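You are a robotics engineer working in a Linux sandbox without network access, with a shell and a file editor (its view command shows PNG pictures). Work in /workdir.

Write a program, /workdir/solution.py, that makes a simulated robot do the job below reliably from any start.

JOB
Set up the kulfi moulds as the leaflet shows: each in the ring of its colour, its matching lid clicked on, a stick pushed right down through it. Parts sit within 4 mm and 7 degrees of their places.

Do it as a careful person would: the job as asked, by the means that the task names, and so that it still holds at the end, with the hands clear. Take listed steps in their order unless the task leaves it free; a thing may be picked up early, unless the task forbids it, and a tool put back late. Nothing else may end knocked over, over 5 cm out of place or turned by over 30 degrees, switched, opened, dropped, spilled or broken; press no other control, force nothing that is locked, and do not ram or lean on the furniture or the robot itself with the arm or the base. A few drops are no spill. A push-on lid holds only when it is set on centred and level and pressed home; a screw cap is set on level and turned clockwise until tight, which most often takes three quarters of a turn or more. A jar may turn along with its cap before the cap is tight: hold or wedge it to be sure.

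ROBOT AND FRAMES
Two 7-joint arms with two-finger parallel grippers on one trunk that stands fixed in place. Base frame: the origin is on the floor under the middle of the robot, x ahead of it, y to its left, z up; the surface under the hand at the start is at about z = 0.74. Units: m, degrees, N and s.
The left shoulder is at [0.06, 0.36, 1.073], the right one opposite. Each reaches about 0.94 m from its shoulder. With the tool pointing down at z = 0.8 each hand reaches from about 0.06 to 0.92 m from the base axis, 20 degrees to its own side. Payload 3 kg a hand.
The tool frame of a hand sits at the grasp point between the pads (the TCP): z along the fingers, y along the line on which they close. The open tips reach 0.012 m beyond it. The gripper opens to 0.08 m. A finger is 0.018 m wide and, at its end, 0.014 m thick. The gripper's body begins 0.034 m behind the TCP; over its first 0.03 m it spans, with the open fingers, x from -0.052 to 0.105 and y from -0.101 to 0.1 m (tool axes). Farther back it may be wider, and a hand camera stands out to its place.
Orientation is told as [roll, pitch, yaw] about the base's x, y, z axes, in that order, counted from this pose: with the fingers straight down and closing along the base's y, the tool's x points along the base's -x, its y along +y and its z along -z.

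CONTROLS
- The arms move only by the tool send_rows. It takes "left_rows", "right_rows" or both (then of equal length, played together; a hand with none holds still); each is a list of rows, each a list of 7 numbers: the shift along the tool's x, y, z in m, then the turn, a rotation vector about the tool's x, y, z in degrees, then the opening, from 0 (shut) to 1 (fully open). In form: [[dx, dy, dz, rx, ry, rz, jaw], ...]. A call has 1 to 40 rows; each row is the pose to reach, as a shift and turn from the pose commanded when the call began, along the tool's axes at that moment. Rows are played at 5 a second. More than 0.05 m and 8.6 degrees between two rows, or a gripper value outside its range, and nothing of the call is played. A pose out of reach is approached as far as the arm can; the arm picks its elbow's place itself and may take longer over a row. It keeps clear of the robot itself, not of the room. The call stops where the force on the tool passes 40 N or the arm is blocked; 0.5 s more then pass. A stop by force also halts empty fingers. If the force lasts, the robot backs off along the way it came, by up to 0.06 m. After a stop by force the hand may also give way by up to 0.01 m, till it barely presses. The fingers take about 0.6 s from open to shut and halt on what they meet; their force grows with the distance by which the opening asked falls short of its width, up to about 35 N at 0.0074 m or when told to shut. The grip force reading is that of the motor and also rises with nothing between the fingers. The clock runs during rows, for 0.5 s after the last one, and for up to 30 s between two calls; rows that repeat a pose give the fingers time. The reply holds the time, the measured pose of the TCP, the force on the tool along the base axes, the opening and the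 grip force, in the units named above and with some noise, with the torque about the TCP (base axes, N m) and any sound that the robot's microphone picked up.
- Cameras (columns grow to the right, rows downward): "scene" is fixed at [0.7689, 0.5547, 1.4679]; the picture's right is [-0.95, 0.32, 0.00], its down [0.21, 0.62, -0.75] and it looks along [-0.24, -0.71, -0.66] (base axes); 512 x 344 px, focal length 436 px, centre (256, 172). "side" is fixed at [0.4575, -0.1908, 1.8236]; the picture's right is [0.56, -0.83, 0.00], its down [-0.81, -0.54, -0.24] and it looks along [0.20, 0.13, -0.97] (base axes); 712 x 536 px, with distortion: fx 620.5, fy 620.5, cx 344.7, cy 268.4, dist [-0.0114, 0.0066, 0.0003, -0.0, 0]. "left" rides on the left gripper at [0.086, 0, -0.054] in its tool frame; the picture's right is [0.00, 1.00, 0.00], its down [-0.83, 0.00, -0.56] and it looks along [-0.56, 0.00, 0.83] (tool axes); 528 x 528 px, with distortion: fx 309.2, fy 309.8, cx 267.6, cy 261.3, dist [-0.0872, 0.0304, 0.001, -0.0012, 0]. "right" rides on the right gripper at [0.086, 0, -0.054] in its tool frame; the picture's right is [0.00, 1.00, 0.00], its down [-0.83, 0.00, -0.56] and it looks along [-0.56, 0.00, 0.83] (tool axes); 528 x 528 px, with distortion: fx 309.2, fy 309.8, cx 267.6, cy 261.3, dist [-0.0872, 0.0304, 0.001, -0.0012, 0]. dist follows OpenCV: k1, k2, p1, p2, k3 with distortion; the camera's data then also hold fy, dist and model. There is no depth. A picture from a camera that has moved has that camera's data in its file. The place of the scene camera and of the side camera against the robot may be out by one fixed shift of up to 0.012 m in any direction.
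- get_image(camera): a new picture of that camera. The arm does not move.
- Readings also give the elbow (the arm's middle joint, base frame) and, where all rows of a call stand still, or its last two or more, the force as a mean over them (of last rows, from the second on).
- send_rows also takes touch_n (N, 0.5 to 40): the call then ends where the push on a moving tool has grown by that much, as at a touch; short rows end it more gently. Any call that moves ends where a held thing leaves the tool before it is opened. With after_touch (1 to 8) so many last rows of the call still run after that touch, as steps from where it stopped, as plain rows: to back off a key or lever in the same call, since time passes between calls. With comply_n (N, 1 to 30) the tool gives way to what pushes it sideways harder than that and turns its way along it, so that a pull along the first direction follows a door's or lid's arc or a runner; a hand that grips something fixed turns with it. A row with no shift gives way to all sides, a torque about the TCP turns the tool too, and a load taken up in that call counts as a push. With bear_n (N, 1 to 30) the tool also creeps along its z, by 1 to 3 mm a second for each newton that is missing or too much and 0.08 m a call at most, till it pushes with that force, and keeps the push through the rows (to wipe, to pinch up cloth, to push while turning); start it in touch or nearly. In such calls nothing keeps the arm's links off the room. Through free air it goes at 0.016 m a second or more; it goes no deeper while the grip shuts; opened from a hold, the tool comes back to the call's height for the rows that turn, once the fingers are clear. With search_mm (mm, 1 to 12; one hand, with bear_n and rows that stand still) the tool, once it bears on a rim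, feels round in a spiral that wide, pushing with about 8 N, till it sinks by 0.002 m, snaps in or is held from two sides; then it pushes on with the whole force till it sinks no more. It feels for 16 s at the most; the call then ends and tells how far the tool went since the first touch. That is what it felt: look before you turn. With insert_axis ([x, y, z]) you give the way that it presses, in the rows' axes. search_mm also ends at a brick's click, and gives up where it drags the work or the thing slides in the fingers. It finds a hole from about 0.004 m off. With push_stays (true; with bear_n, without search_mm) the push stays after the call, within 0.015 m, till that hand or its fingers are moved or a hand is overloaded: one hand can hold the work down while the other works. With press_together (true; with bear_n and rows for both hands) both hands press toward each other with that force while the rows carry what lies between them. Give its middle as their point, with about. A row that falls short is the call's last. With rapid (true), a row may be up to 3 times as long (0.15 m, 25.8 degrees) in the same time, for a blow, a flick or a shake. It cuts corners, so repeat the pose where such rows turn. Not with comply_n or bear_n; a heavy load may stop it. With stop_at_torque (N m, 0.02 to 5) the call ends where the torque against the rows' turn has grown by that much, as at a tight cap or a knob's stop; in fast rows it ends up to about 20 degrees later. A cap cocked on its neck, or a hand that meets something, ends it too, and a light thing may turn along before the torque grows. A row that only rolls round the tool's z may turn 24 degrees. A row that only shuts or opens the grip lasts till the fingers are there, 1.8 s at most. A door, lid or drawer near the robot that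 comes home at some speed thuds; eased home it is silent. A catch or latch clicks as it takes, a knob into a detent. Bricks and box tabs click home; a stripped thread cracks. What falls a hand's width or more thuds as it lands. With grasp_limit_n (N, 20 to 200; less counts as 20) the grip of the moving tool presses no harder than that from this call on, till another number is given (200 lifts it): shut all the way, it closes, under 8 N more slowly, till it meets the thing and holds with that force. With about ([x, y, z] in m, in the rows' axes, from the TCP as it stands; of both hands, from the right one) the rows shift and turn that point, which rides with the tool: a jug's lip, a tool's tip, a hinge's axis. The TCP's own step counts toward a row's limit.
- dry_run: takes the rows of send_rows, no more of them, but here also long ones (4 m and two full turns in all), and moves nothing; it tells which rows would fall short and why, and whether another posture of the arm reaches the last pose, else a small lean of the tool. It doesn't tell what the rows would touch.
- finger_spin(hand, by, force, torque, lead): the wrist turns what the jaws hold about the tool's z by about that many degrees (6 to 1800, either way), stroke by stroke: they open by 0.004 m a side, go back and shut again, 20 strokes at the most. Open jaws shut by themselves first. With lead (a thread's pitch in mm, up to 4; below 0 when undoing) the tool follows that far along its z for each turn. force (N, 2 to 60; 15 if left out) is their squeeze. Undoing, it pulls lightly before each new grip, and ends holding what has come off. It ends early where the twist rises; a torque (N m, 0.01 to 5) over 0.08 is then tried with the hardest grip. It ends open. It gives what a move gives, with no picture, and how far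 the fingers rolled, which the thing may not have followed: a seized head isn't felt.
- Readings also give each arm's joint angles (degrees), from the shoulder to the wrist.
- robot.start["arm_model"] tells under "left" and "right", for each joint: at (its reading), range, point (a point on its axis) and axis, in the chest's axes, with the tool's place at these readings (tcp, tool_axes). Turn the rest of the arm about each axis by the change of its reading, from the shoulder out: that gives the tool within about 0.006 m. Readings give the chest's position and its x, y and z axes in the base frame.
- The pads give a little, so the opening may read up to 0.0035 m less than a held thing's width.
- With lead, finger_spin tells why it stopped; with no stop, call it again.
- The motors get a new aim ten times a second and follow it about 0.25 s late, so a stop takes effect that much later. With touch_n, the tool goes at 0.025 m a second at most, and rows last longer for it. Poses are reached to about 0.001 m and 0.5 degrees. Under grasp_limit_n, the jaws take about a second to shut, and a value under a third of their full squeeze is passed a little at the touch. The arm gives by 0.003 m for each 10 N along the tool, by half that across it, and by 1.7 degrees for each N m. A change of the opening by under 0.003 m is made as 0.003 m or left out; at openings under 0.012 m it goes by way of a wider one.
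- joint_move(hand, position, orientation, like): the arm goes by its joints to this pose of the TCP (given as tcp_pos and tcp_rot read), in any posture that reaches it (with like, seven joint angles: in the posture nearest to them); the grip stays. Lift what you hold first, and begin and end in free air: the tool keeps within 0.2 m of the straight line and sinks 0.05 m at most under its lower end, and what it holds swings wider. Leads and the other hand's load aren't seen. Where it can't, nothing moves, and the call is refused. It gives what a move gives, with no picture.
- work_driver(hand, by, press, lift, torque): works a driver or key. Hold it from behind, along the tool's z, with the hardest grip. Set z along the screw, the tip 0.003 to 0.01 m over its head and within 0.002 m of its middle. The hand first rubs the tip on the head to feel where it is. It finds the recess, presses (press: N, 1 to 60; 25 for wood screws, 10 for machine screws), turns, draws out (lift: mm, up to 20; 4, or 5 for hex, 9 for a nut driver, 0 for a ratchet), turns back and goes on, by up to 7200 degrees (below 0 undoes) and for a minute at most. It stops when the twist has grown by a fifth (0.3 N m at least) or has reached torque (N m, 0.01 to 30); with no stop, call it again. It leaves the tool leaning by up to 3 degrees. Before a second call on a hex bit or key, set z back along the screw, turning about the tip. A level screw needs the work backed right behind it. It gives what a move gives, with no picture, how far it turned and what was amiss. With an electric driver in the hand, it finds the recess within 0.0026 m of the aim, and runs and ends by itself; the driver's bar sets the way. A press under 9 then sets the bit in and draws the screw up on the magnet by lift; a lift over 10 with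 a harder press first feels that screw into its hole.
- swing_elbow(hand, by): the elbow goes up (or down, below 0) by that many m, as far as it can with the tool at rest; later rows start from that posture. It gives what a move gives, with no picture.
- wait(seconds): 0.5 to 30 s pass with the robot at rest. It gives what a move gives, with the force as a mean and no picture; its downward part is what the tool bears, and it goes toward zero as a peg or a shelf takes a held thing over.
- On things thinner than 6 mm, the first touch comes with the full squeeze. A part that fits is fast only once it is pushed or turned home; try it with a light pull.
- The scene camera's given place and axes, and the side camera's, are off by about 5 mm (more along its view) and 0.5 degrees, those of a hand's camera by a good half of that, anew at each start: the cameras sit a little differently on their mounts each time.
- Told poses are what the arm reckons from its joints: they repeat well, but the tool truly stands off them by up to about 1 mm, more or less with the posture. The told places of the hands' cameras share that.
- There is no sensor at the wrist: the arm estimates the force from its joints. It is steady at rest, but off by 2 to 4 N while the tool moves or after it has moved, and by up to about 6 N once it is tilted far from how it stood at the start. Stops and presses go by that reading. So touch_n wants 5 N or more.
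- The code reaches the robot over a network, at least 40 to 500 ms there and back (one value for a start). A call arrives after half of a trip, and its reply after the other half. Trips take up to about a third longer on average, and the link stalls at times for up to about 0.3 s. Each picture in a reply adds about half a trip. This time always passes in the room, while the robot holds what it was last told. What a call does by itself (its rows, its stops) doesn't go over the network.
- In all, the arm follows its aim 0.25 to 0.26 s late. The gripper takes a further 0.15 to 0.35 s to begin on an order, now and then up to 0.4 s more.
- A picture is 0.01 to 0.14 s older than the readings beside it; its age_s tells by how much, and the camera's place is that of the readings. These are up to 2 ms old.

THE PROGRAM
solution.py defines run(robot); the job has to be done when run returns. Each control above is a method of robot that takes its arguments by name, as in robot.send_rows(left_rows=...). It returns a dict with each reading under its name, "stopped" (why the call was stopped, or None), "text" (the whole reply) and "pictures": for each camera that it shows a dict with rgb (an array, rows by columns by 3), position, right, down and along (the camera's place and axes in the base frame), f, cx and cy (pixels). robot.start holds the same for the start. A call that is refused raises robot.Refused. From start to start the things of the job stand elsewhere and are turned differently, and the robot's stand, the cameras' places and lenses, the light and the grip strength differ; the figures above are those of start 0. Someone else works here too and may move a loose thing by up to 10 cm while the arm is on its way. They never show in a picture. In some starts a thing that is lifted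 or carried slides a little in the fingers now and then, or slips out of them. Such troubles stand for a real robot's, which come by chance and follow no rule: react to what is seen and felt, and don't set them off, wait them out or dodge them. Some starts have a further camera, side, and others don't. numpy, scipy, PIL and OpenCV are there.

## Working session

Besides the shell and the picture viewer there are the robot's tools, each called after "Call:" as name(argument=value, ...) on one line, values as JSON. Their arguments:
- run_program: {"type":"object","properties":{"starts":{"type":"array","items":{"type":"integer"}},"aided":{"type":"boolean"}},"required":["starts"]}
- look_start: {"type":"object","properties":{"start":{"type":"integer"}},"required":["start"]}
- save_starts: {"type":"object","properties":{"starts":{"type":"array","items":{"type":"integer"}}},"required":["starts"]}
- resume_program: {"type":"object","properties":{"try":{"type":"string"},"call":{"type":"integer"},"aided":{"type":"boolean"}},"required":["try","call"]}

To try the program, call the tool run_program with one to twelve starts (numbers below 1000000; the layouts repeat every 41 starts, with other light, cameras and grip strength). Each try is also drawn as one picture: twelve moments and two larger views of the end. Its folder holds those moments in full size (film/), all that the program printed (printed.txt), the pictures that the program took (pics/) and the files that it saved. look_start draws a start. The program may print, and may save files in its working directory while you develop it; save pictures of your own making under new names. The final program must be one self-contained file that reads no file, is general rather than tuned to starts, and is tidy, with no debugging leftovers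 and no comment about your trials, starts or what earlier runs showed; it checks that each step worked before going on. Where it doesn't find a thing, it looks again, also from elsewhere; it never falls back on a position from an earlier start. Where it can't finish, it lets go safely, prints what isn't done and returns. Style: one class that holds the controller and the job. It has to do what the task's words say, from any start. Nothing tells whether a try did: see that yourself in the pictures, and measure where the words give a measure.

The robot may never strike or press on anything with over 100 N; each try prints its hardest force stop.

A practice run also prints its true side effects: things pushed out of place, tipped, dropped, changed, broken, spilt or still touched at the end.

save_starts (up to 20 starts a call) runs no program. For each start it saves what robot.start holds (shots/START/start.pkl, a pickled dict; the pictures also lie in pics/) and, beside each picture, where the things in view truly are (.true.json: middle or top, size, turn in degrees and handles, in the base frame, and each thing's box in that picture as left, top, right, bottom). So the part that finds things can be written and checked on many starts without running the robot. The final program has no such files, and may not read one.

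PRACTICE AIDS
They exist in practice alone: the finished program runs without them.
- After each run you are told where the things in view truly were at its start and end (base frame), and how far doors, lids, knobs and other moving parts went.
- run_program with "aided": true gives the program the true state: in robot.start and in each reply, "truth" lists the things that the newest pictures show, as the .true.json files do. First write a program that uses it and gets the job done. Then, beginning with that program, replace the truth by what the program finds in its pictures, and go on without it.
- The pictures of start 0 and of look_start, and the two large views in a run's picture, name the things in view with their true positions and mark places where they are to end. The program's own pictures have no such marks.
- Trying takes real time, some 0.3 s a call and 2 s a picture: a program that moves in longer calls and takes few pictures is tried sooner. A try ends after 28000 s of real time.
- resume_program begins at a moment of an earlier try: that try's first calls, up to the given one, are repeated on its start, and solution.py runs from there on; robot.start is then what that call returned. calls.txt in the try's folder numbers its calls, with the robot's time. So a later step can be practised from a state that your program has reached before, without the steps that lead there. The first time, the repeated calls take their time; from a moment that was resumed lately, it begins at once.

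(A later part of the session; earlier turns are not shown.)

```bash
cd /workdir; cat src/z_debug.py; cat src/y_inject.py; cat src/y_exp.py; ls runs/013_start22; tail -70 runs/013_start22/calls.txt | cut -c1-200
```

```text
# ======================================================================= development wrapper
import pickle as _pickle, time as _time, traceback as _tb, builtins as _bi
_Base = KulfiJob
_LOG = open("log.txt", "w")
def _log(*a): _bi.print(*a, file=_LOG, flush=True)
def _r(v, n=4): return np.round(np.asarray(v, float), n).tolist()
_fit_part = fit_part
_last = {}
def fit_part(views, part, *a, **k):
    f = _fit_part(views, part, *a, **k); _last["support"] = f.support; _last["best"] = max(_last.get("best", 0), f.support); return f
_swing = stick_swing
def stick_swing(view, tip):
    a = _swing(view, tip); _log("SWING %.1f" % a); return a
class KulfiJob(_Base):
    _n = 0; _truth = None; _drops = {}; _inject = None
    def t(self): return "%6.1f" % self.reading["time_s"]
    def send(self, hand, rows, **options):
        try:
            return super().send(hand, rows, **options)
        finally:
            r = self.reading
            held = self.arms[hand].held
            _log(self.t(), " send", hand[0], len(rows), _r(self.pose(hand)[:3]), _r(self.pose(hand)[3:], 1), "F", r[hand + "_contact_force"], "w", r[hand + "_grip_width"], r[hand + "_grasp_force"],
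                  "q", _r(r[hand + "_joint angles"], 0), ("foot %s" % _r(held.foot)) if held else "", options.get("touch_n", ""), ("STOP " + r["stopped"][:110]) if r["stopped"] else "", ("HEARD " + r["heard"]) if "heard" in r else "")
    def look(self, camera):
        reply = self.robot.get_image(camera=camera)
        self._truth = reply.get("truth")
        self._n += 1
        state = dict(camera=camera, picture=reply["pictures"][camera], truth=self._truth, reading={k: v for k, v in self.reading.items() if k not in ("pictures", "truth")},
                     job={k: v for k, v in vars(self).items() if k not in ("robot", "reading", "_truth")})
        _pickle.dump(state, open("look_%03d.pkl" % self._n, "wb"))
        _log(self.t(), " look", self._n, camera)
        return self.make_view(camera, reply["pictures"][camera])
    def err(self, part):
        if not self._truth or part.foot is None: return ""
        name = {"mould": part.colour + " mould", "lid": part.colour + " mould lid", "stick": "bamboo stick"}[part.kind]
        c = [t for t in self._truth if t["name"] == name]
        if not c: return "(no truth)"
        t = min(c, key=lambda t: np.linalg.norm(middle(part) - t["centre"]))
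        return "err %s true tilt %s" % (_r((middle(part) - t["centre"]) * 1000, 1), t["tilt"])
    def desc(self, p): return "%s %s %s lean %.0f az %.0f %s" % (p.name, p.state, None if p.foot is None else _r(middle(p)), lean(p.axis), bearing(p.axis), self.err(p))
    def measure_rack(self, hand, e=None):
        v = super().measure_rack(hand, e); e = self.arms[hand].camera_error
        _log("RACK", hand, _r(e[:3] * 1000, 2), _r(np.degrees(e[3:]), 2), "rack", _r(self.rack)); return v
    def survey(self):
        try: super().survey()
        finally:
            for p in self.parts: _log("SURVEY", self.desc(p))
    def plan(self, part, movable):
        t = _time.time(); g = super().plan(part, movable)
        if g is None: _log("PLAN", part.name, "NONE %.1fs" % (_time.time() - t)); return None
        _log("PLAN", part.name, g.hand, "top" if g.hold is SHAPES[part.kind].top else "BASE", "depth", g.depth, "yaw %.0f tilt %.0f pitch %.0f" % (g.yaw, g.tilt, g.pitch), "rev" if g.reverse else "", [b.name for b in g.blockers] or "", "%.1fs" % (_time.time() - t)); return g
    def plan_drag(self, part):
        t = _time.time(); p = super().plan_drag(part)
        _log("DRAG", self.desc(part), p and (p[0], _r(p[1]), _r(p[2])), "%.1fs" % (_time.time() - t)); return p
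    def park(self, hand):
        q = self.reading[hand + "_joint angles"]; was = self.arms[hand].parked
        try: super().park(hand)
        finally:
            if not was: _log(self.t(), "PARKED", hand, _r(q, 0), "->", _r(self.reading[hand + "_joint angles"], 0), _r(self.pose(hand)), self.reading["stopped"] or "", "JM" if "joint" in self.reading["text"][:80] else "")
    def sight(self, hand, part):
        before = {p.name: (p.state, p.foot) for p in self.parts}
        try: ok = None; ok = super().sight(hand, part)
        finally: _log("SIGHT", ok, "support %.2f" % _last.get("support", -1), self.desc(part))
        for p in self.parts:
            s, f = before[p.name]
            if s != p.state or (f is not None and np.linalg.norm(f - p.foot) > 0.006):
                _log("  CHANGED", s, None if f is None else _r(f), "->", self.desc(p))
        return ok
    def search(self, part):
        t = _time.time()
        try: super().search(part)
        finally: _log("SEARCHED", self.desc(part), "%.0fs" % (_time.time() - t))
    def feel_grip(self, hand, view, near):
        arm = self.arms[hand]; g = arm.grip; _last["best"] = 0
        try: super().feel_grip(hand, view, near)
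        finally:
            _log("GRIP", arm.held.name, "support %.2f" % _last["best"], "dfoot", _r((arm.grip[0] - g[0]) * 1000, 1), "dpitch %.1f" % (pitch(arm.grip[1]) - pitch(g[1])), "lean %.1f" % lean(arm.held.axis), self.err(arm.held))
    def sight_entry(self, view, part):
        e = self.entry(part); ok = super().sight_entry(view, part); b = self.beneath(part)
        _log("ENTRY", part.name, ok, _r(self.entry(part)), "moved", _r((self.entry(part) - e) * 1000, 1), ("support %.2f " % _last["support"] + self.err(b)) if b else ""); return ok
    def sits(self, views, part):
        ok = super().sits(views, part)
        _log("SITS", part.name, ok, "support %.2f" % _last["support"], _r((part.foot - self.seat(part)) * 1000, 1), "lean %.1f" % lean(part.axis), self.err(part)); return ok
    def bear_down(self, hand, part, home, slack):
        ok = super().bear_down(hand, part, home, slack); _log("BORE", part.name, ok, "home %.4f" % home); return ok
    def put_aside(self):
        if self.holder(): _log("ASIDE", self.arms[self.holder()].held.name)
        super().put_aside()
    def hand_over(self):
        _log("HANDOVER"); super().hand_over()
    def press_home(self, part):
        _log("PRESS_HOME", self.desc(part)); super().press_home(part)
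    def attempt(self, action, *arguments):
        def logged(*a):
            try: action(*a)
            except (RuntimeError, self.robot.Refused) as e:
                _log(self.t(), "SETBACK", e); raise
            except Exception:
                _log("CRASH", _tb.format_exc()); raise
        return super().attempt(logged, *arguments)
    def run(self):
        t = _time.time(); super().run(); _log(self.t(), "END", [p.name for p in self.parts if p.state != "set"], "%.0fs real" % (_time.time() - t))


# ======================================================================= practice: own drops
_Logged = KulfiJob
class KulfiJob(_Logged):
    P = {"mould": 0.35, "lid": 0.35, "stick": 0.3}
    _rng = None; _left = None
    def grip(self, part, grasp):
        super().grip(part, grasp)
        cls = KulfiJob
        if cls._rng is None: cls._rng = np.random.default_rng(int(abs(self.robot.start["left_tcp_pos"][0]) * 1e4) + SEED)
        first = part.name not in self._drops; self._drops[part.name] = 1
        cls._left = cls._rng.uniform(0.012, 0.17) + (0.05 if part.kind == "stick" else 0) if first and cls._rng.random() < self.P[part.kind] else None
    def send(self, hand, rows, **options):
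        cls, arm = KulfiJob, self.arms[hand]
        if arm.held and cls._left is not None and "touch_n" not in options:
            rows = np.array(rows, float)
            path = np.cumsum(np.linalg.norm(np.diff(np.vstack([np.zeros(3), rows[:, :3]]), axis=0), axis=1))
            if path[-1] > cls._left:
                k = int(np.argmax(path > cls._left)); cls._left = None
                wide = min(1.0, (self.reading[hand + "_grip_width"] + 0.012) / 0.08)
                out = [[*map(float, row), 0.0 if i < k - 1 else wide] for i, row in enumerate(rows[:k + 2])]
                out += out[-1:] * 3
                self.reading = self.robot.send_rows(**{hand + "_rows": out})
                _log(self.t(), "DROPPED", arm.held.name, _r(self.pose(hand)))
                return super().send(hand, np.zeros((5, 6)))
            cls._left -= path[-1]
        return super().send(hand, rows, **options)
SEED = 0


_Logged = KulfiJob
class KulfiJob(_Logged):
    def run(self):
        self.survey()
        part = self.parts[14]
        self.fetch(part); hand = self.holder(); arm = self.arms[hand]
        spot = self.rack[:2] + [-0.20, 0.0]
        pose = np.array([*spot, TABLE + 0.105, 90.0 * -arm.side, 35.0])
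        self.travel(hand, pose); self.release(hand, 0.03); self.shift(hand, 0.08 * UP, step=0.015)
        for tilt, mode in [(0, 0), (14, 0), (14, 1), (14, 2), (-14, 0), (-14, 1), (7, 0), (7, 1), (0, 1), (21, 1), (-28, 1), (14, 0), (14, 1)]:
            self.look_at(hand, spot, 0.0)
            t = [t for t in self._truth if t["name"] == "bamboo stick" and t["tilt"] > 45][0]
            _log("TRUE", t)
            part.state = "lost"; part.foot = np.array(t["centre"]) - 0.0625 * part.axis
            self.search(part); spot = middle(part)[:2]
            yaw = min((bearing(part.axis) + k * 180 for k in (-2, -1, 0, 1)), key=lambda y: abs(y - self.facing(hand, spot) + 30 * arm.side))
            grasp = SimpleNamespace(hand=hand, hold=SHAPES["stick"].base, depth=0.06, yaw=yaw, tilt=tilt, pitch=90)
            arm.opening = 0.026
            g = grasp_pose(part, grasp); g[2] = TABLE + finger_lead(UP @ tool_axes(g))
            self.go_over(hand, shifted(g, 0.03 * UP)); slack = self.push(hand)
            self.shift(hand, g[:3] - 0.005 * UP - self.measured(hand)[0], step=0.004, touch_n=7.0)
            if mode == 1:
                self.shift(hand, -0.0015 * UP)
            arm.opening = 0.0
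            self.send(hand, np.zeros((6, 6)), **({"bear_n": 6.0} if mode == 2 else {}))
            self.shift(hand, 0.015 * UP)
            print("tilt", tilt, "mode", mode, "width", self.reading[hand + "_grip_width"], "touch z %.4f" % g[2])
            self.shift(hand, -0.012 * UP, step=0.004); self.release(hand, 0.026); self.shift(hand, 0.05 * UP, step=0.015)
calls.txt
film
film.png
log.txt
look_001.pkl
look_002.pkl
look_003.pkl
look_004.pkl
look_005.pkl
look_006.pkl
look_007.pkl
look_008.pkl
look_009.pkl
look_010.pkl
look_011.pkl
look_012.pkl
look_013.pkl
look_014.pkl
look_015.pkl
look_016.pkl
look_017.pkl
look_018.pkl
look_019.pkl
look_020.pkl
look_021.pkl
look_022.pkl
look_023.pkl
look_024.pkl
look_025.pkl
look_026.pkl
look_027.pkl
look_028.pkl
look_029.pkl
look_030.pkl
look_031.pkl
look_032.pkl
look_033.pkl
look_034.pkl
look_035.pkl
look_036.pkl
look_037.pkl
look_038.pkl
look_039.pkl
look_040.pkl
look_041.pkl
look_042.pkl
look_043.pkl
look_044.pkl
look_045.pkl
look_046.pkl
look_047.pkl
look_048.pkl
look_049.pkl
look_050.pkl
look_051.pkl
look_052.pkl
look_053.pkl
look_054.pkl
look_055.pkl
look_056.pkl
look_057.pkl
look_058.pkl
look_059.pkl
look_060.pkl
look_061.pkl
look_062.pkl
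look_063.pkl
look_064.pkl
pics
printed.txt
solution.py
198 439.2 s send_rows
199 439.7 s get_image
200 441.9 s send_rows
201 442.4 s get_image
202 446.0 s send_rows
203 446.4 s get_image
204 450.1 s send_rows
205 450.6 s get_image
206 454.6 s send_rows
207 456.3 s send_rows
208 459.2 s send_rows
209 460.8 s send_rows
210 463.3 s send_rows
211 465.3 s send_rows
212 467.3 s send_rows
213 469.2 s send_rows
214 471.4 s send_rows
215 473.2 s send_rows
216 477.2 s send_rows
217 477.6 s get_image
218 479.9 s send_rows
219 480.4 s get_image
220 484.0 s send_rows
221 484.5 s get_image
222 488.1 s send_rows
223 488.6 s get_image
224 492.6 s send_rows
225 494.4 s send_rows
226 497.3 s send_rows
227 498.8 s send_rows
228 501.4 s send_rows
229 503.3 s send_rows
230 505.3 s send_rows
231 507.3 s send_rows
232 509.5 s send_rows
233 511.2 s send_rows
234 515.0 s send_rows
235 515.5 s get_image
236 517.7 s send_rows
237 518.2 s get_image
238 521.8 s send_rows
239 522.2 s get_image
240 525.8 s send_rows
241 526.3 s get_image
242 530.2 s send_rows
243 532.0 s send_rows
244 535.0 s send_rows
245 537.7 s send_rows
246 539.7 s send_rows
247 541.6 s send_rows
248 543.6 s send_rows
249 545.8 s send_rows
250 547.5 s send_rows
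251 551.2 s send_rows
252 551.7 s get_image
253 553.9 s send_rows
254 554.3 s get_image
255 558.0 s send_rows
256 558.4 s get_image
257 562.1 s send_rows
258 562.5 s get_image
259 566.3 s send_rows
260 568.2 s send_rows
261 571.1 s send_rows
262 572.6 s send_rows
263 575.2 s send_rows
264 577.2 s send_rows
265 579.1 s send_rows
266 580.9 s send_rows
267 583.1 s send_rows
```

```bash
cd /workdir; ls tools; cat tools/off.py; cat tools/summ.sh; cat tools/looks.py; cat tools/tr.py; cat tools/t_gap.py
```

```text
base.py
build.sh
cam.py
crops.py
e0.npy
layouts.pkl
looks.py
m1.py
m2.py
m3.py
off.py
sheet.py
stickf.py
summ.sh
t1.py
t2.py
t3.py
t_drag.py
t_gap.py
t_gap2.py
t_grip.py
t_loc.py
t_slide.py
t_slide2.py
t_slide3.py
t_slide4.py
t_stick.py
t_tip.py
t_tip2.py
t_tip3.py
t_tumble.py
t_x.py
tplan.py
tr.py
vis.py
import sys,pickle,json,time,glob,os,copy
sys.path.insert(0,'/workdir/tools'); from sheet import sheet
exec(open('/workdir/clean.py').read())
def load(run,n):
    d=pickle.load(open(f'/workdir/runs/{run}/look_{n:03d}.pkl','rb'))
    job=KulfiJob.__new__(KulfiJob); vars(job).update(d['job']); job.reading=d['reading']
    view=job.make_view(d['camera'],d['picture']); view.rgb=d['picture']['rgb']; view.truth=d['truth']
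    return job,view
def bgr(view): return cv2.cvtColor(view.rgb,cv2.COLOR_RGB2BGR)
def grey(m): return cv2.cvtColor(np.clip(m*255,0,255).astype(np.uint8),cv2.COLOR_GRAY2BGR)
def draw(im,view,part,col=(255,255,255)):
    for q in project(view,outline(view,part.kind,part.foot,part.axis)[0]): cv2.circle(im,tuple(np.round(q*4).astype(int)),2,col,-1,cv2.LINE_AA,2)
    return im
def tname(part): return {"mould": part.colour + " mould", "lid": part.colour + " mould lid", "stick": "bamboo stick"}[part.kind]
def terr(part,truth):
    mid=part.foot+part.axis*SHAPES[part.kind].length/2; c=[t for t in truth if t['name']==tname(part)]
    if not c: return None
    return min((mid-t['centre'] for t in c),key=np.linalg.norm)*1000
def loadmany(run,ns,state=None):
    job,_=load(run,state or ns[-1]); views=[]
    for n in ns:
        d=pickle.load(open(f'/workdir/runs/{run}/look_{n:03d}.pkl','rb')); job.reading=d['reading']
        v=job.make_view(d['camera'],d['picture']); v.rgb=d['picture']['rgb']; v.truth=d['truth']; views.append(v)
    return job,views
LAB={'purple':(200,0,140),'pink':(200,150,255),'red':(0,0,255),'yellow':(0,230,255),'green':(0,200,0),'blue':(255,100,0)}
def labels(view):
    im=np.zeros(view.hidden.shape+(3,),np.uint8)
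    for c,col in LAB.items(): im[view.masks[c]>0]=col
    return im
def fmt(v,n=3): return np.round(np.asarray(v,float),n).tolist()
#!/bin/bash
for d in /workdir/runs/$1; do echo "== $(basename $d)"; grep "SETBACK\|SEARCHED\|DRAG\|HANDOVER\|ASIDE\|END\|CRASH\|PRESS_HOME\|BASE\|NONE" $d/log.txt | sed "s/ring's //; s/slipped out of the fingers/slipped/" | cut -c1-${2:-150}; done
import sys,pickle,cv2,numpy as np
sys.path.insert(0,'tools'); from sheet import sheet
run=sys.argv[1]; ns=[int(a) for a in sys.argv[4:]]
ims=[cv2.cvtColor(pickle.load(open(f'runs/{run}/look_{n:03d}.pkl','rb'))['picture']['rgb'],cv2.COLOR_RGB2BGR) for n in ns]
sheet(ims,'view/looks.png',int(sys.argv[2]),float(sys.argv[3]),[f'{run} {n}' for n in ns])
import sys,pickle
run,pat=sys.argv[1:3]
for n in sys.argv[3:]:
    d=pickle.load(open(f'/workdir/runs/{run}/look_{int(n):03d}.pkl','rb'))
    print(n,[(t['name'],t['centre'],t['tilt']) for t in d['truth'] if any(p in t['name'] for p in pat.split(',')) and (t['tilt']>2 or 'stick' not in t['name'])])
exec(open('/workdir/tools/off.py').read())
rng=np.random.default_rng(int(sys.argv[1]))
for trial in range(int(sys.argv[2])):
    run=['011_start10','011_start11','011_start12','011_start13','011_start18'][trial%5]
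    job,v=load(run,11)
    for p in job.parts:
        if p.kind!='stick': p.foot,p.axis,p.state=job.seat(p),UP,'set'
    sticks=[p for p in job.parts if p.kind=='stick']; k=rng.integers(6); part=sticks[k]
    for p in sticks[:k]: p.foot,p.axis,p.state=job.seat(p),UP,'set'
    while True:
        c=np.array([*job.rack[:2],BOARD+0.0025])+heading(job.rack[2])*rng.uniform(0.07,0.14)+heading(job.rack[2]+90)*rng.uniform(-0.12,0.12)
        ax=heading(rng.uniform(0,360)); part.foot,part.axis=c-0.0625*ax,ax
        pts=np.linspace(part.foot,part.foot+0.125*ax,20)
        if np.maximum(*column_offsets(pts,job.obstacles([]))).min()>0.0025: break
    out=[]
    for stage in (0,1):
        for i in range(4):
            g=job.plan(part,[])
            if g: out.append('grasp %s tilt %.0f pitch %.0f'%(g.hand,g.tilt,g.pitch)); break
            d=job.plan_drag(part)
            if d is None: out.append('stuck'); break
            part.foot=part.foot+d[2]; out.append('drag %s tilt %.0f'%(fmt(d[2][:2],2),d[1][4]))
        if g: break
        for p in sticks[k+1:]: p.foot,p.axis,p.state=job.seat(p),UP,'set'
    print(run,k,fmt((c[:2]-job.rack[:2])@np.array([heading(job.rack[2]),heading(job.rack[2]+90)])[:,:2].T),'%.0f'%((bearing(ax)-job.rack[2])%180),out,flush=True)
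```

```bash
cd /workdir; grep -n "send" runs/013_start22/log.txt | awk 'NR>28' | sed 's/q \[[^]]*\]//' | cut -c1-210 | grep -v "w 0.08 " | head -120
```

```text
71: 111.5  send l 12 [0.3983, 0.0546, 0.9391] [-160.4, 0.0] F [0.0, 0.5, -0.2] w 0.0798 0.1     
74: 115.8  send l 11 [0.4165, 0.0473, 0.854] [-90.1, -0.2] F [0.4, -0.2, -0.9] w 0.0258 0.1     
75: 117.5  send l 4 [0.4154, 0.0464, 0.7821] [-90.2, -0.2] F [0.0, 0.4, -1.2] w 0.0258 0.1     
76: 120.5  send l 11 [0.4161, 0.0465, 0.7525] [-90.2, -0.2] F [-0.3, 0.1, -0.2] w 0.0258 0.0   7.0 STOP stopped in row 10 (left hand): the force on the tool changed by as much as was asked; the commanded pose n
77: 123.1  send l 6 [0.4162, 0.0464, 0.7525] [-90.2, -0.2] F [0.1, -0.1, -0.8] w 0.0 26.1     
78: 125.0  send l 5 [0.4164, 0.0466, 0.7673] [-90.2, -0.2] F [-0.2, -0.2, -1.2] w 0.0 26.5     
79: 127.0  send l 5 [0.4168, 0.0467, 0.7552] [-90.2, -0.2] F [-1.2, -0.1, 0.4] w 0.0 26.9     
80: 128.9  send l 3 [0.4168, 0.0467, 0.7552] [-90.2, -0.2] F [-1.0, -0.2, 0.4] w 0.0258 0.0     
81: 131.1  send l 6 [0.416, 0.0464, 0.8054] [-90.2, -0.2] F [-0.3, -0.2, 0.4] w 0.0258 0.0     
82: 133.0  send l 4 [0.4161, 0.0467, 0.8556] [-90.2, -0.1] F [-0.8, 1.2, -0.5] w 0.0802 0.1     
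83: 136.7  send l 14 [0.4588, 0.0586, 1.0497] [0.1, -11.7] F [-0.4, -0.1, -0.1] w 0.0802 0.0     
86: 140.2  send l 9 [0.3386, 0.0702, 0.939] [-7.8, -0.4] F [-0.3, -0.5, -1.5] w 0.0802 0.0     
88: 144.3  send l 12 [0.3219, 0.0697, 0.9788] [-87.8, 0.2] F [0.5, 1.0, -1.4] w 0.0802 0.1     
90: 148.3  send l 12 [0.3059, 0.068, 0.939] [-167.8, 0.1] F [-1.3, 0.2, -0.7] w 0.0802 0.1     
93: 152.8  send l 12 [0.3219, 0.0578, 0.856] [-90.2, 13.9] F [1.3, 0.0, 0.4] w 0.0262 0.0     
94: 154.5  send l 4 [0.3231, 0.0562, 0.784] [-90.4, 13.9] F [0.0, 0.1, -0.2] w 0.0262 0.1     
95: 157.4  send l 11 [0.3222, 0.0564, 0.7542] [-90.4, 13.9] F [-1.1, 0.7, -1.1] w 0.0262 0.1   7.0 STOP stopped in row 9 (left hand): the force on the tool changed by as much as was asked; the commanded pose no
96: 160.0  send l 6 [0.3221, 0.0572, 0.7543] [-90.4, 13.9] F [-1.2, -0.1, -1.4] w 0.0034 33.9     
97: 162.0  send l 5 [0.3221, 0.0572, 0.769] [-90.4, 13.9] F [-0.2, -0.6, -0.3] w 0.0034 33.8     
98: 163.9  send l 5 [0.3228, 0.0568, 0.7573] [-90.4, 13.9] F [-1.3, 0.6, -0.7] w 0.0034 33.6     
99: 165.9  send l 3 [0.3229, 0.0568, 0.7574] [-90.9, 13.9] F [-1.1, 0.9, 0.0] w 0.0255 0.1     
100: 168.0  send l 6 [0.3228, 0.0569, 0.8075] [-90.9, 13.9] F [-0.3, 0.8, -1.4] w 0.0255 0.1     
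101: 170.1  send l 3 [0.3225, 0.0568, 0.8554] [-90.9, 13.9] F [0.6, -0.4, -1.1] w 0.0798 0.1     
102: 173.9  send l 14 [0.3669, 0.0713, 1.0492] [0.4, -11.9] F [-0.8, -0.3, -2.0] w 0.0798 0.1     
105: 176.6  send l 5 [0.3403, 0.0692, 0.9389] [-7.7, -0.4] F [0.2, -0.4, -0.9] w 0.0798 0.0     
107: 180.7  send l 12 [0.3234, 0.0682, 0.979] [-87.7, 0.0] F [-0.6, 0.5, -1.3] w 0.0798 0.1     
109: 184.8  send l 12 [0.3077, 0.0673, 0.939] [-167.6, -0.1] F [0.5, 0.2, -1.3] w 0.0798 0.1     
112: 189.3  send l 12 [0.324, 0.0842, 0.8553] [-90.6, 14.3] F [-0.6, 0.9, -0.7] w 0.0262 0.1     
113: 191.1  send l 4 [0.3246, 0.0844, 0.7839] [-91.4, 13.9] F [-0.4, 0.0, -1.6] w 0.0262 0.1     
114: 194.0  send l 11 [0.3235, 0.0841, 0.7541] [-91.3, 13.9] F [-0.8, 0.6, 0.1] w 0.0262 0.2   7.0 STOP stopped in row 10 (left hand): the force on the tool changed by as much as was asked; the commanded pose n
115: 195.5  send l 3 [0.3236, 0.084, 0.7541] [-91.3, 13.9] F [-0.7, -0.2, 2.8] w 0.0262 0.3     
116: 197.0  send l 6 [0.3233, 0.0843, 0.7541] [-91.3, 13.9] F [-1.4, 2.0, 0.7] w 0.0034 33.9    STOP stopped in row 1 (left hand): the force on the tool passed its limit at 47 N (the readings are from after the
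117: 199.0  send l 5 [0.3229, 0.0844, 0.7688] [-91.3, 13.9] F [-0.6, 0.4, -2.0] w 0.0034 33.7     
118: 200.9  send l 5 [0.3227, 0.0843, 0.7574] [-91.3, 13.9] F [0.1, 0.6, -1.7] w 0.0034 34.1     
119: 202.9  send l 3 [0.3226, 0.0844, 0.7574] [-91.3, 13.9] F [0.2, 0.4, -1.8] w 0.0255 0.0     
120: 205.1  send l 6 [0.3226, 0.0841, 0.8073] [-91.3, 13.9] F [0.5, 1.1, -1.4] w 0.0255 0.1     
121: 207.2  send l 3 [0.3227, 0.0841, 0.8557] [-91.3, 13.8] F [0.2, 0.7, -1.5] w 0.0802 0.0     
122: 210.9  send l 14 [0.3681, 0.0712, 1.0492] [0.0, -11.8] F [-0.6, 0.6, -0.1] w 0.0802 0.0     
125: 213.6  send l 5 [0.3392, 0.0682, 0.9386] [-7.5, -0.3] F [-0.8, 0.6, 0.0] w 0.0802 0.1     
127: 217.7  send l 12 [0.3231, 0.0684, 0.9788] [-88.2, -0.0] F [-0.2, -0.5, -0.3] w 0.0802 0.0     
129: 221.8  send l 12 [0.3064, 0.0678, 0.9392] [-167.4, 0.1] F [-0.6, 0.0, -0.6] w 0.0802 0.0     
132: 226.2  send l 12 [0.324, 0.0844, 0.8561] [-91.3, 14.2] F [-1.2, 0.8, -0.5] w 0.0258 0.2     
133: 228.0  send l 4 [0.3244, 0.0841, 0.784] [-91.5, 13.8] F [-1.0, 0.0, -0.5] w 0.0258 0.1     
134: 230.8  send l 11 [0.3233, 0.0844, 0.7543] [-91.5, 13.7] F [0.1, 0.7, 0.2] w 0.0258 0.1   7.0 STOP stopped in row 9 (left hand): the force on the tool passed its limit at 40 N (the readings are from after t
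135: 233.6  send l 6 [0.3234, 0.084, 0.7542] [-91.5, 13.7] F [-0.9, 1.0, 6.7] w 0.0034 33.7     
136: 235.5  send l 5 [0.3234, 0.0835, 0.7676] [-91.5, 13.8] F [-1.5, 0.5, -0.6] w 0.0034 34.3     
137: 237.4  send l 5 [0.323, 0.0834, 0.7554] [-91.5, 13.8] F [-0.8, 0.7, -1.1] w 0.0034 33.4     
138: 239.4  send l 3 [0.323, 0.0834, 0.7554] [-91.5, 13.8] F [-0.9, 0.7, -1.3] w 0.0262 0.0     
139: 241.7  send l 6 [0.3234, 0.0838, 0.8054] [-91.5, 13.8] F [0.3, 1.0, -1.9] w 0.0262 0.0     
140: 243.9  send l 4 [0.3229, 0.0834, 0.8551] [-91.3, 13.7] F [-1.1, 0.5, -1.1] w 0.0802 0.1     
141: 247.7  send l 14 [0.3676, 0.071, 1.0497] [0.0, -12.1] F [-0.6, 0.7, -1.8] w 0.0802 0.0     
144: 250.4  send l 5 [0.3397, 0.067, 0.9393] [-7.8, 0.1] F [-1.9, 0.6, -0.5] w 0.0802 0.1     
146: 254.5  send l 12 [0.3228, 0.0683, 0.9787] [-88.1, -0.2] F [-1.4, 0.4, -1.1] w 0.0802 0.0     
148: 258.5  send l 12 [0.3074, 0.066, 0.9388] [-167.8, 0.0] F [-0.7, -0.4, -0.8] w 0.0802 0.0     
151: 262.9  send l 12 [0.3228, 0.0548, 0.8564] [-91.2, -13.8] F [-0.5, 0.4, -1.4] w 0.0258 0.1     
152: 264.7  send l 4 [0.3236, 0.056, 0.7832] [-91.8, -14.0] F [-0.3, 0.0, 0.3] w 0.0258 0.0     
153: 267.6  send l 11 [0.3232, 0.0551, 0.7543] [-91.8, -14.0] F [-0.6, 0.9, 1.5] w 0.0258 0.0   7.0 STOP stopped in row 10 (left hand): the force on the tool changed by as much as was asked; the commanded pose 
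154: 270.2  send l 6 [0.3232, 0.0551, 0.7543] [-91.8, -14.0] F [-0.7, 0.6, 0.6] w 0.0034 34.0     
155: 272.2  send l 5 [0.3233, 0.0547, 0.7694] [-91.8, -13.9] F [0.7, -0.7, -0.8] w 0.0034 33.7     
156: 274.2  send l 5 [0.3232, 0.0549, 0.7573] [-91.8, -13.9] F [0.0, 0.7, 0.1] w 0.0034 34.0     
157: 276.0  send l 3 [0.3232, 0.0549, 0.7574] [-91.8, -13.9] F [0.0, 0.8, -0.1] w 0.0255 0.0     
158: 278.1  send l 6 [0.3231, 0.0551, 0.8073] [-91.8, -13.9] F [-0.6, -0.6, -0.2] w 0.0255 0.1     
159: 279.7  send l 3 [0.323, 0.0554, 0.8557] [-91.9, -13.8] F [-0.8, -0.6, -0.2] w 0.0802 0.1     
160: 283.5  send l 14 [0.3681, 0.0677, 1.0492] [0.2, -12.1] F [-1.5, 0.2, -0.3] w 0.0802 0.2     
163: 286.2  send l 5 [0.3397, 0.0676, 0.9389] [-8.0, -0.3] F [0.9, 1.1, -0.4] w 0.0802 0.0     
165: 290.3  send l 12 [0.3225, 0.0682, 0.9794] [-87.6, 0.4] F [-0.5, -0.2, -2.3] w 0.0802 0.2     
167: 294.3  send l 12 [0.3068, 0.0667, 0.9384] [-167.8, -0.5] F [0.6, 1.4, -0.6] w 0.0802 0.1     
170: 298.8  send l 12 [0.3227, 0.055, 0.8558] [-92.0, -14.1] F [-1.5, 0.1, -0.1] w 0.0258 0.1     
171: 300.6  send l 4 [0.3225, 0.0551, 0.7833] [-92.1, -14.0] F [-1.2, 0.0, 0.2] w 0.0258 0.0     
172: 303.5  send l 11 [0.3225, 0.0543, 0.7541] [-92.1, -14.0] F [-0.5, 1.1, 0.1] w 0.0255 0.0   7.0 STOP stopped in row 10 (left hand): the force on the tool changed by as much as was asked; the commanded pose 
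173: 305.1  send l 3 [0.3226, 0.0543, 0.7541] [-92.1, -14.0] F [-1.4, 2.8, 5.3] w 0.0255 0.1     
174: 307.6  send l 6 [0.3234, 0.054, 0.7543] [-92.1, -13.9] F [0.6, 1.8, 6.1] w 0.0034 34.0     
175: 309.6  send l 5 [0.3222, 0.0544, 0.7674] [-92.0, -14.0] F [-0.2, 0.3, 0.1] w 0.0034 33.9     
176: 311.5  send l 5 [0.3223, 0.0541, 0.7562] [-92.1, -14.0] F [-1.0, 0.2, 0.3] w 0.0034 34.9     
177: 313.5  send l 3 [0.3223, 0.054, 0.7555] [-92.1, -14.0] F [-0.8, 0.1, 0.5] w 0.0262 0.0     
178: 315.7  send l 6 [0.3224, 0.0544, 0.8053] [-92.0, -14.0] F [0.0, 0.2, 0.4] w 0.0262 0.1     
179: 317.4  send l 4 [0.3229, 0.0547, 0.8566] [-92.1, -13.8] F [-0.6, 0.8, -0.3] w 0.0802 0.0     
180: 321.2  send l 14 [0.3677, 0.0674, 1.0485] [0.3, -12.2] F [-2.7, 1.3, -1.4] w 0.0802 0.0     
183: 323.9  send l 5 [0.3388, 0.069, 0.9385] [-8.2, -0.4] F [-1.2, 0.9, -0.9] w 0.0802 0.1     
185: 328.0  send l 12 [0.3216, 0.067, 0.9793] [-87.9, 0.0] F [0.4, 0.7, -0.1] w 0.0802 0.1     
187: 332.1  send l 12 [0.3053, 0.0664, 0.9392] [-167.8, -0.1] F [-1.0, -0.3, -0.3] w 0.0802 0.1     
190: 336.5  send l 12 [0.3223, 0.0561, 0.8546] [-92.1, 7.1] F [0.0, 0.6, 0.2] w 0.0258 0.0     
191: 338.3  send l 4 [0.322, 0.0556, 0.7834] [-92.3, 7.1] F [-0.4, 0.2, -1.0] w 0.0258 0.0     
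192: 341.0  send l 11 [0.3211, 0.0561, 0.7533] [-92.4, 7.1] F [-1.2, 0.4, 1.3] w 0.0258 0.1   7.0 STOP stopped in row 9 (left hand): the force on the tool passed its limit at 40 N (the readings are from after t
193: 343.8  send l 6 [0.3211, 0.0561, 0.7533] [-92.3, 7.1] F [-0.5, 0.4, -0.1] w 0.0034 33.2     
194: 345.8  send l 5 [0.3213, 0.0557, 0.768] [-92.3, 7.1] F [-1.4, 0.4, -1.2] w 0.0034 34.1     
195: 347.7  send l 5 [0.3219, 0.0559, 0.7567] [-92.3, 7.1] F [-1.2, -0.6, 0.1] w 0.0034 34.1     
196: 349.7  send l 3 [0.3219, 0.0558, 0.7567] [-92.3, 7.1] F [-1.3, -0.6, 0.1] w 0.0266 0.0     
197: 351.9  send l 6 [0.3214, 0.056, 0.8059] [-92.3, 7.1] F [0.2, 0.9, -0.8] w 0.0266 0.0     
198: 353.4  send l 3 [0.3214, 0.056, 0.8558] [-92.3, 7.1] F [-0.9, 0.6, -1.5] w 0.0802 0.1     
199: 357.2  send l 14 [0.3668, 0.0694, 1.0497] [-0.2, -12.1] F [-1.6, -0.2, -1.3] w 0.0802 0.1     
202: 359.9  send l 5 [0.3385, 0.0682, 0.9384] [-7.8, 0.2] F [-0.5, 0.9, -0.8] w 0.0802 0.0     
204: 363.9  send l 12 [0.3224, 0.067, 0.9786] [-87.8, 0.2] F [-0.7, 0.0, 0.1] w 0.0802 0.1     
206: 368.0  send l 12 [0.3055, 0.0666, 0.9394] [-167.9, 0.0] F [-0.8, 0.0, 0.6] w 0.0802 0.1     
209: 372.5  send l 12 [0.3225, 0.0566, 0.8555] [-92.4, 7.2] F [-1.2, -1.1, -0.5] w 0.0258 0.1     
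210: 374.4  send l 4 [0.3221, 0.0553, 0.7827] [-92.5, 7.1] F [-1.4, 0.5, -0.7] w 0.0258 0.0     
211: 377.3  send l 11 [0.3219, 0.0566, 0.7534] [-92.5, 7.1] F [-1.1, -0.9, 0.0] w 0.0258 0.1   7.0 STOP stopped in row 10 (left hand): the force on the tool changed by as much as was asked; the commanded pose n
212: 378.9  send l 3 [0.3218, 0.0566, 0.7534] [-92.5, 7.1] F [-0.9, 0.2, 2.9] w 0.0258 0.3     
213: 381.5  send l 6 [0.3214, 0.0566, 0.7534] [-92.6, 7.1] F [-0.5, 0.6, 6.4] w 0.0034 34.3     
214: 383.4  send l 5 [0.3217, 0.0565, 0.7666] [-92.5, 7.1] F [-1.2, 0.0, -1.4] w 0.0034 33.8     
215: 385.4  send l 5 [0.3226, 0.0566, 0.7548] [-92.5, 7.1] F [-0.4, 0.5, -0.7] w 0.0034 34.1     
216: 387.4  send l 3 [0.3226, 0.0566, 0.7548] [-92.5, 7.1] F [-0.4, 0.4, -0.7] w 0.0266 0.1     
217: 389.5  send l 6 [0.3222, 0.0565, 0.8048] [-92.5, 7.1] F [-1.3, -0.4, -1.3] w 0.0266 0.0     
218: 391.3  send l 4 [0.3219, 0.0567, 0.8546] [-92.5, 7.2] F [-0.5, -0.6, -1.2] w 0.0794 0.1     
219: 395.1  send l 14 [0.3995, 0.4494, 1.0508] [0.0, -0.1] F [-1.9, 0.4, -1.4] w 0.0794 0.0     
221: 401.4  send l 13 [0.3673, 0.0686, 1.0495] [0.0, -11.9] F [-0.1, 0.8, -2.2] w 0.0794 0.0     
224: 404.1  send l 5 [0.3399, 0.0679, 0.9392] [-7.9, 0.0] F [-0.9, 1.3, 0.6] w 0.0794 0.1     
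226: 408.2  send l 12 [0.3239, 0.068, 0.9788] [-87.4, -0.2] F [-0.3, -0.3, -1.1] w 0.0794 0.0     
228: 412.3  send l 12 [0.3061, 0.0662, 0.9391] [-168.0, 0.1] F [0.8, -0.5, -1.2] w 0.0794 0.1     
231: 416.7  send l 12 [0.3238, 0.0807, 0.8537] [-92.6, 0.1] F [-0.5, -0.7, 0.4] w 0.0255 0.1     
232: 418.4  send l 4 [0.3236, 0.0811, 0.7818] [-92.6, -0.2] F [0.6, 0.1, -1.4] w 0.0255 0.0     
233: 421.4  send l 11 [0.3241, 0.0803, 0.7524] [-92.6, -0.1] F [-0.4, 3.0, 0.4] w 0.0255 0.1   7.0 STOP stopped in row 10 (left hand): the force on the tool changed by as much as was asked; the commanded pose n
234: 423.0  send l 3 [0.3241, 0.0803, 0.7523] [-92.6, -0.1] F [-0.1, 3.3, 2.0] w 0.0255 0.0     
235: 425.5  send l 6 [0.3242, 0.0802, 0.7523] [-92.6, -0.1] F [-1.4, 1.0, 5.7] w 0.0034 33.9     
236: 427.5  send l 5 [0.3242, 0.0802, 0.7655] [-92.6, -0.1] F [-0.2, 0.9, -0.4] w 0.0034 33.9     
237: 429.5  send l 5 [0.3243, 0.0803, 0.7539] [-92.6, -0.1] F [-0.2, 1.2, -0.1] w 0.0034 34.1     
238: 431.5  send l 3 [0.3243, 0.0803, 0.7539] [-92.6, -0.1] F [-0.2, 1.2, -0.3] w 0.0266 0.1     
239: 433.6  send l 6 [0.3239, 0.0803, 0.8035] [-92.6, -0.1] F [-1.0, -0.2, -2.6] w 0.0266 0.1     
240: 435.4  send l 4 [0.3239, 0.0802, 0.8563] [-92.6, 0.1] F [-0.2, 0.1, 0.0] w 0.0802 0.0     
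241: 439.2  send l 14 [0.3677, 0.0682, 1.0489] [-0.0, -12.1] F [-0.9, -0.3, -1.8] w 0.0802 0.0     
```

```bash
cd /workdir; grep -n "TRUE\|SEARCHED" runs/013_start22/log.txt | cut -c1-230 | head -8; for d in runs/011_start1[567] runs/012_start2*; do echo $d; grep -c . $d/log.txt; tail -1 $d/log.txt; done
```

```text
66:TRUE {'name': 'bamboo stick', 'centre': [0.415, 0.06, 0.742], 'size': [0.005, 0.005, 0.125], 'yaw': 180.0, 'tilt': 90, 'foot_top_z': [0.739, 0.746]}
73:SEARCHED red ring's stick loose [0.4157, 0.0586, 0.7433] lean 90 az 90 err [0.7, -1.4, 1.3] true tilt 90 11s
85:TRUE {'name': 'bamboo stick', 'centre': [0.322, 0.072, 0.742], 'size': [0.005, 0.005, 0.125], 'yaw': 0.0, 'tilt': 90, 'foot_top_z': [0.739, 0.745]}
92:SEARCHED red ring's stick loose [0.3226, 0.0709, 0.7437] lean 90 az 89 err [0.6, -1.1, 1.7] true tilt 90 11s
104:TRUE {'name': 'bamboo stick', 'centre': [0.324, 0.071, 0.742], 'size': [0.005, 0.005, 0.125], 'yaw': -1.0, 'tilt': 90, 'foot_top_z': [0.739, 0.745]}
111:SEARCHED red ring's stick loose [0.324, 0.0702, 0.7434] lean 90 az -91 err [0.0, -0.8, 1.4] true tilt 90 10s
124:TRUE {'name': 'bamboo stick', 'centre': [0.323, 0.071, 0.742], 'size': [0.005, 0.005, 0.125], 'yaw': 179.0, 'tilt': 90, 'foot_top_z': [0.739, 0.745]}
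131:SEARCHED red ring's stick loose [0.3234, 0.0702, 0.7435] lean 90 az -91 err [0.4, -0.8, 1.5] true tilt 90 10s
runs/011_start15
562
 605.2 END ["red ring's mould", "red ring's lid", "red ring's stick"] 1228s real
runs/011_start16
727
 809.9 END ["yellow ring's lid", "yellow ring's stick"] 1413s real
runs/011_start17
877
 917.2 END ["purple ring's stick"] 1593s real
runs/012_start22
1976
3464.1 END ["yellow ring's mould", "yellow ring's lid", "yellow ring's stick", "blue ring's stick"] 4009s real
runs/012_start23
761
 806.1 END ["yellow ring's stick", "red ring's stick", "pink ring's stick"] 1295s real
runs/012_start24
995
1334.8 END [] 1993s real
runs/012_start25
883
1009.9 END [] 1658s real
```

```bash
cd /workdir; for d in 012_start23 012_start24 012_start25; do echo == $d; grep "SETBACK\|SEARCHED\|DRAG\|HANDOVER\|ASIDE\|END\|CRASH\|PRESS_HOME\|BASE\|NONE\|DROPPED" runs/$d/log.txt | sed "s/ring's //; s/slipped out of the fingers/slipped/" | cut -c1-135 | uniq | head -48; done
```

```text
== 012_start23
 114.8 DROPPED red mould [0.7848, 0.1654, 0.8955, -20.0003, -0.1]
 117.9 SETBACK the red mould slipped
SEARCHED red mould loose [0.7852, 0.1655, 0.7857] lean 0 az -31 err [0.2, 1.5, -0.3] true tilt 0 10s
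 251.6 DROPPED green lid [0.6812, -0.1693, 0.8571, 80.2995, 0.3]
 253.6 SETBACK the green lid slipped
SEARCHED green lid loose [0.6824, -0.1695, 0.7623] lean 0 az 59 err [0.4, -0.5, 1.3] true tilt 0 11s
 510.4 DROPPED yellow stick [0.7474, -0.0332, 0.9988, 39.924, 13.9]
 512.4 SETBACK the yellow stick slipped
SEARCHED yellow stick loose [0.7842, 0.0041, 0.7483] lean 89 az 106 err [0.2, 0.1, -2.7] true tilt 90 17s
PLAN yellow stick NONE 0.9s
DRAG yellow stick loose [0.7842, 0.0041, 0.7483] lean 89 az 106 err [0.2, 0.1, -2.7] true tilt 90 None 1.3s
 528.8 SETBACK no hand can get at the yellow stick
 546.7 DROPPED red stick [0.724, 0.04, 0.9997, 40.0245, 14.2]
 548.6 SETBACK the red stick slipped
SEARCHED red stick loose [0.7532, 0.0187, 0.7887] lean 53 az 176 err [0.2, -0.3, 0.7] true tilt 53 9s
PLAN red stick NONE 1.4s
DRAG red stick loose [0.7532, 0.0187, 0.7887] lean 53 az 176 err [0.2, -0.3, 0.7] true tilt 53 None 2.0s
 557.5 SETBACK no hand can get at the red stick
 575.9 DROPPED purple stick [0.8167, 0.0089, 0.99, 40.4, 20.9]
 577.6 SETBACK the purple stick slipped
SEARCHED purple stick loose [0.8185, 0.0099, 0.8112] lean 3 az -2 err [-0.5, -0.1, -0.8] true tilt 3 16s
PLAN yellow stick NONE 0.7s
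DRAG yellow stick loose [0.7842, 0.0041, 0.7483] lean 89 az 106 err [0.2, 0.1, -2.7] true tilt 90 None 1.0s
 626.7 SETBACK no hand can get at the yellow stick
PLAN red stick NONE 1.2s
DRAG red stick loose [0.7532, 0.0187, 0.7887] lean 53 az 176 err [0.2, -0.3, 0.7] true tilt 54 None 1.8s
 626.7 SETBACK no hand can get at the red stick
 652.2 DROPPED pink stick [0.764, 0.0337, 0.9944, -47.4279, 13.9004]
 654.1 SETBACK the pink stick slipped
SEARCHED pink stick loose [0.749, 0.0318, 0.7941] lean 65 az -162 err [-0.0, 0.8, 1.1] true tilt 65 9s
PLAN pink stick NONE 1.2s
DRAG pink stick loose [0.749, 0.0318, 0.7941] lean 65 az -162 err [-0.0, 0.8, 1.1] true tilt 65 None 1.7s
 662.9 SETBACK no hand can get at the pink stick
PLAN yellow stick NONE 0.7s
DRAG yellow stick loose [0.7842, 0.0041, 0.7483] lean 89 az 106 err [2.2, 0.1, -2.7] true tilt 90 None 1.0s
 702.1 SETBACK no hand can get at the yellow stick
PLAN red stick NONE 1.2s
DRAG red stick loose [0.7532, 0.0187, 0.7887] lean 53 az 176 err [0.2, 1.7, 0.7] true tilt 53 None 1.7s
 702.1 SETBACK no hand can get at the red stick
PLAN pink stick NONE 1.2s
DRAG pink stick loose [0.749, 0.0318, 0.7941] lean 65 az -162 err [-0.0, 0.8, 1.1] true tilt 65 None 1.7s
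 702.1 SETBACK no hand can get at the pink stick
SEARCHED yellow stick loose [0.7516, 0.0177, 0.7902] lean 54 az 178 err [-1.4, 0.7, 2.2] true tilt 53 8s
SEARCHED red stick loose [0.7532, 0.0331, 0.7923] lean 65 az -162 err [4.2, 2.1, -0.7] true tilt 65 7s
SEARCHED pink stick loose [0.7841, 0.0047, 0.748] lean 83 az 108 err [2.1, 0.7, -3.0] true tilt 90 8s
PLAN yellow stick NONE 1.2s
DRAG yellow stick loose [0.7516, 0.0177, 0.7902] lean 54 az 178 err [-1.4, 0.7, 2.2] true tilt 53 None 1.6s
 741.0 SETBACK no hand can get at the yellow stick
== 012_start24
  68.8 DROPPED green mould [0.752, 0.1766, 0.9207, -19.8, 27.8]
  72.6 SETBACK the green mould slipped
SEARCHED green mould loose [0.7877, 0.2261, 0.7632] lean 92 az 53 err [-0.3, -0.9, 0.2] true tilt 92 12s
PLAN green mould left BASE depth 0.037 yaw 83 tilt -7 pitch 85   0.2s
HANDOVER
 167.3 SETBACK the yellow mould slipped
SEARCHED yellow mould loose [0.6129, 0.018, 0.768] lean 85 az -53 err [-1.1, 1.0, 1.0] true tilt 84 15s
PLAN yellow mould right BASE depth 0.037 yaw -53 tilt 0 pitch 85   0.1s
HANDOVER
 304.1 DROPPED purple mould [0.6921, -0.084, 0.9241, 26.3, -0.1]
 307.9 SETBACK the purple mould slipped
SEARCHED purple mould loose [0.7171, 0.018, 0.7676] lean 85 az 88 err [-0.9, 1.0, -0.4] true tilt 84 23s
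PLAN purple mould right BASE depth 0.037 yaw 118 tilt -7 pitch 77   0.2s
HANDOVER
 438.9 DROPPED blue mould [0.8258, 0.1641, 0.8966, -19.6878, 7.0]
 442.6 SETBACK the blue mould slipped
SEARCHED blue mould loose [0.7456, 0.2614, 0.7602] lean 85 az 90 err [-0.4, -0.6, 1.2] true tilt 84 22s
PLAN blue mould left BASE depth 0.037 yaw 90 tilt 0 pitch 85   0.1s
HANDOVER
 800.9 DROPPED yellow stick [0.8155, -0.219, 0.9663, 49.8003, 0.2]
 802.8 SETBACK the yellow stick slipped
SEARCHED yellow stick lost [0.6272, -0.5196, 0.7483] lean 90 az -180 err [-73.8, -291.6, -71.7] true tilt 0 179s
 990.4 SETBACK the yellow stick was not found
SEARCHED yellow stick loose [0.8133, -0.2202, 0.8112] lean 2 az -160 err [-0.7, 0.8, -0.8] true tilt 2 110s
1225.9 SETBACK the pink stick slipped
SEARCHED pink stick loose [0.8162, -0.1006, 0.8101] lean 3 az -48 err [-1.8, 1.4, -1.9] true tilt 3 13s
1334.8 END [] 1993s real
== 012_start25
  94.0 DROPPED yellow mould [0.6339, 0.2079, 0.9173, -20.0997, -0.2]
  98.2 SETBACK the yellow mould slipped
SEARCHED yellow mould loose [0.634, 0.2099, 0.787] lean 0 az -24 err [-0.0, -1.1, 1.0] true tilt 0 10s
SEARCHED red mould loose [0.8672, 0.2313, 0.7683] lean 86 az 44 err [0.2, -0.7, 0.3] true tilt 85 25s
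PLAN red mould left BASE depth 0.037 yaw 24 tilt 14 pitch 99  ["blue ring's mould"] 0.2s
SEARCHED blue mould loose [0.8096, 0.3824, 0.7632] lean 93 az 81 err [-0.4, -0.6, 0.2] true tilt 92 10s
PLAN red mould left BASE depth 0.037 yaw 24 tilt 14 pitch 99   0.1s
HANDOVER
 204.8 SETBACK the red mould could not be made out in the other hand
HANDOVER
 240.9 SETBACK the red mould could not be made out in the fingers
 244.2 SETBACK the red mould could not be made out in the fingers
 247.6 SETBACK the red mould could not be made out in the fingers
ASIDE red mould
 317.4 DROPPED purple mould [0.7067, 0.1804, 0.8267, -9.9005, -0.1]
PLAN blue mould left BASE depth 0.037 yaw 81 tilt 0 pitch 93   0.1s
HANDOVER
 381.0 DROPPED blue mould [0.8086, 0.3728, 0.8276, 80.9, 0.0]
 384.8 SETBACK the blue mould slipped
SEARCHED blue mould loose [0.8109, 0.3839, 0.7635] lean 93 az 80 err [-0.1, -1.1, 0.5] true tilt 92 11s
PLAN blue mould left BASE depth 0.037 yaw 80 tilt 0 pitch 93   0.1s
HANDOVER
 451.0 SETBACK the arm fell short
 451.9 SETBACK the arm fell short
 452.8 SETBACK the arm fell short
ASIDE blue mould
 579.9 DROPPED red lid [0.6314, -0.2325, 0.9001, 14.7, -0.1]
 581.9 SETBACK the red lid slipped
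SEARCHED red lid loose [0.6238, -0.2591, 0.7631] lean 2 az -47 err [-0.2, -1.1, 2.1] true tilt 0 11s
 640.7 DROPPED purple lid [0.7018, -0.3211, 0.8364, 10.2002, -0.1]
 642.5 SETBACK the purple lid slipped
SEARCHED purple lid loose [0.7019, -0.3217, 0.7626] lean 2 az 35 (no truth) 11s
 734.0 DROPPED blue lid [0.6163, -0.2001, 0.8317, 39.9995, -0.1]
 736.0 SETBACK the blue lid slipped
SEARCHED blue lid loose [0.6161, -0.1999, 0.7629] lean 1 az 46 err [-0.9, -0.9, 1.9] true tilt 0 11s
1009.9 END [] 1658s real
```

```bash
cd /workdir; grep -n "look\|SEARCHED" runs/012_start23/log.txt | awk -F: '$1>560' | grep -B3 SEARCHED | cut -c1-90 | head -30; ls runs/012_start23/film | head -20
```

```text
599: 656.7  look 116 left
601: 659.9  look 117 left
603: 662.9  look 118 left
604:SEARCHED pink ring's stick loose [0.749, 0.0318, 0.7941] lean 65 az -162 err [-0.0, 0.
--
668: 720.0  look 128 left
670: 723.1  look 129 left
672: 726.1  look 130 left
673:SEARCHED yellow ring's stick loose [0.7516, 0.0177, 0.7902] lean 54 az 178 err [-1.4, 
675: 727.5  look 131 left
677: 730.5  look 132 left
679: 733.6  look 133 left
680:SEARCHED red ring's stick loose [0.7532, 0.0331, 0.7923] lean 65 az -162 err [4.2, 2.1
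682: 734.9  look 134 left
684: 737.9  look 135 left
686: 741.0  look 136 left
687:SEARCHED pink ring's stick loose [0.7841, 0.0047, 0.748] lean 83 az 108 err [2.1, 0.7,
--
711: 757.5  look 140 left
713: 760.6  look 141 left
715: 763.6  look 142 left
716:SEARCHED yellow ring's stick loose [0.7542, 0.0337, 0.7917] lean 64 az -162 err [5.2, 
718: 765.0  look 143 left
720: 768.0  look 144 left
722: 771.1  look 145 left
723:SEARCHED red ring's stick loose [0.738, 0.0182, 0.8001] lean 54 az 178 err [-11.0, -12
--
731: 780.3  look 149 left
733: 783.3  look 150 left
735: 786.4  look 151 left
00_0s.png
01_26s.png
02_73s.png
03_98s.png
04_142s.png
05_180s.png
06_258s.png
07_323s.png
08_448s.png
09_554s.png
10_730s.png
11_806s.png
```

```bash
cd /workdir; python3 tools/looks.py 012_start23 3 0.9 116 117 118; python3 tools/tr.py 012_start23 stick,lid 118 | cut -c1-900
```

```text
118 [('bamboo stick', [0.749, 0.031, 0.793], 65), ('bamboo stick', [0.753, 0.017, 0.788], 53), ('bamboo stick', [0.782, 0.004, 0.751], 90), ('red mould lid', [0.7, 0.058, 0.834], 0), ('yellow mould lid', [0.7, -0.009, 0.834], 0), ('green mould lid', [0.7, -0.078, 0.834], 0), ('blue mould lid', [0.632, 0.059, 0.834], 0)]
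```

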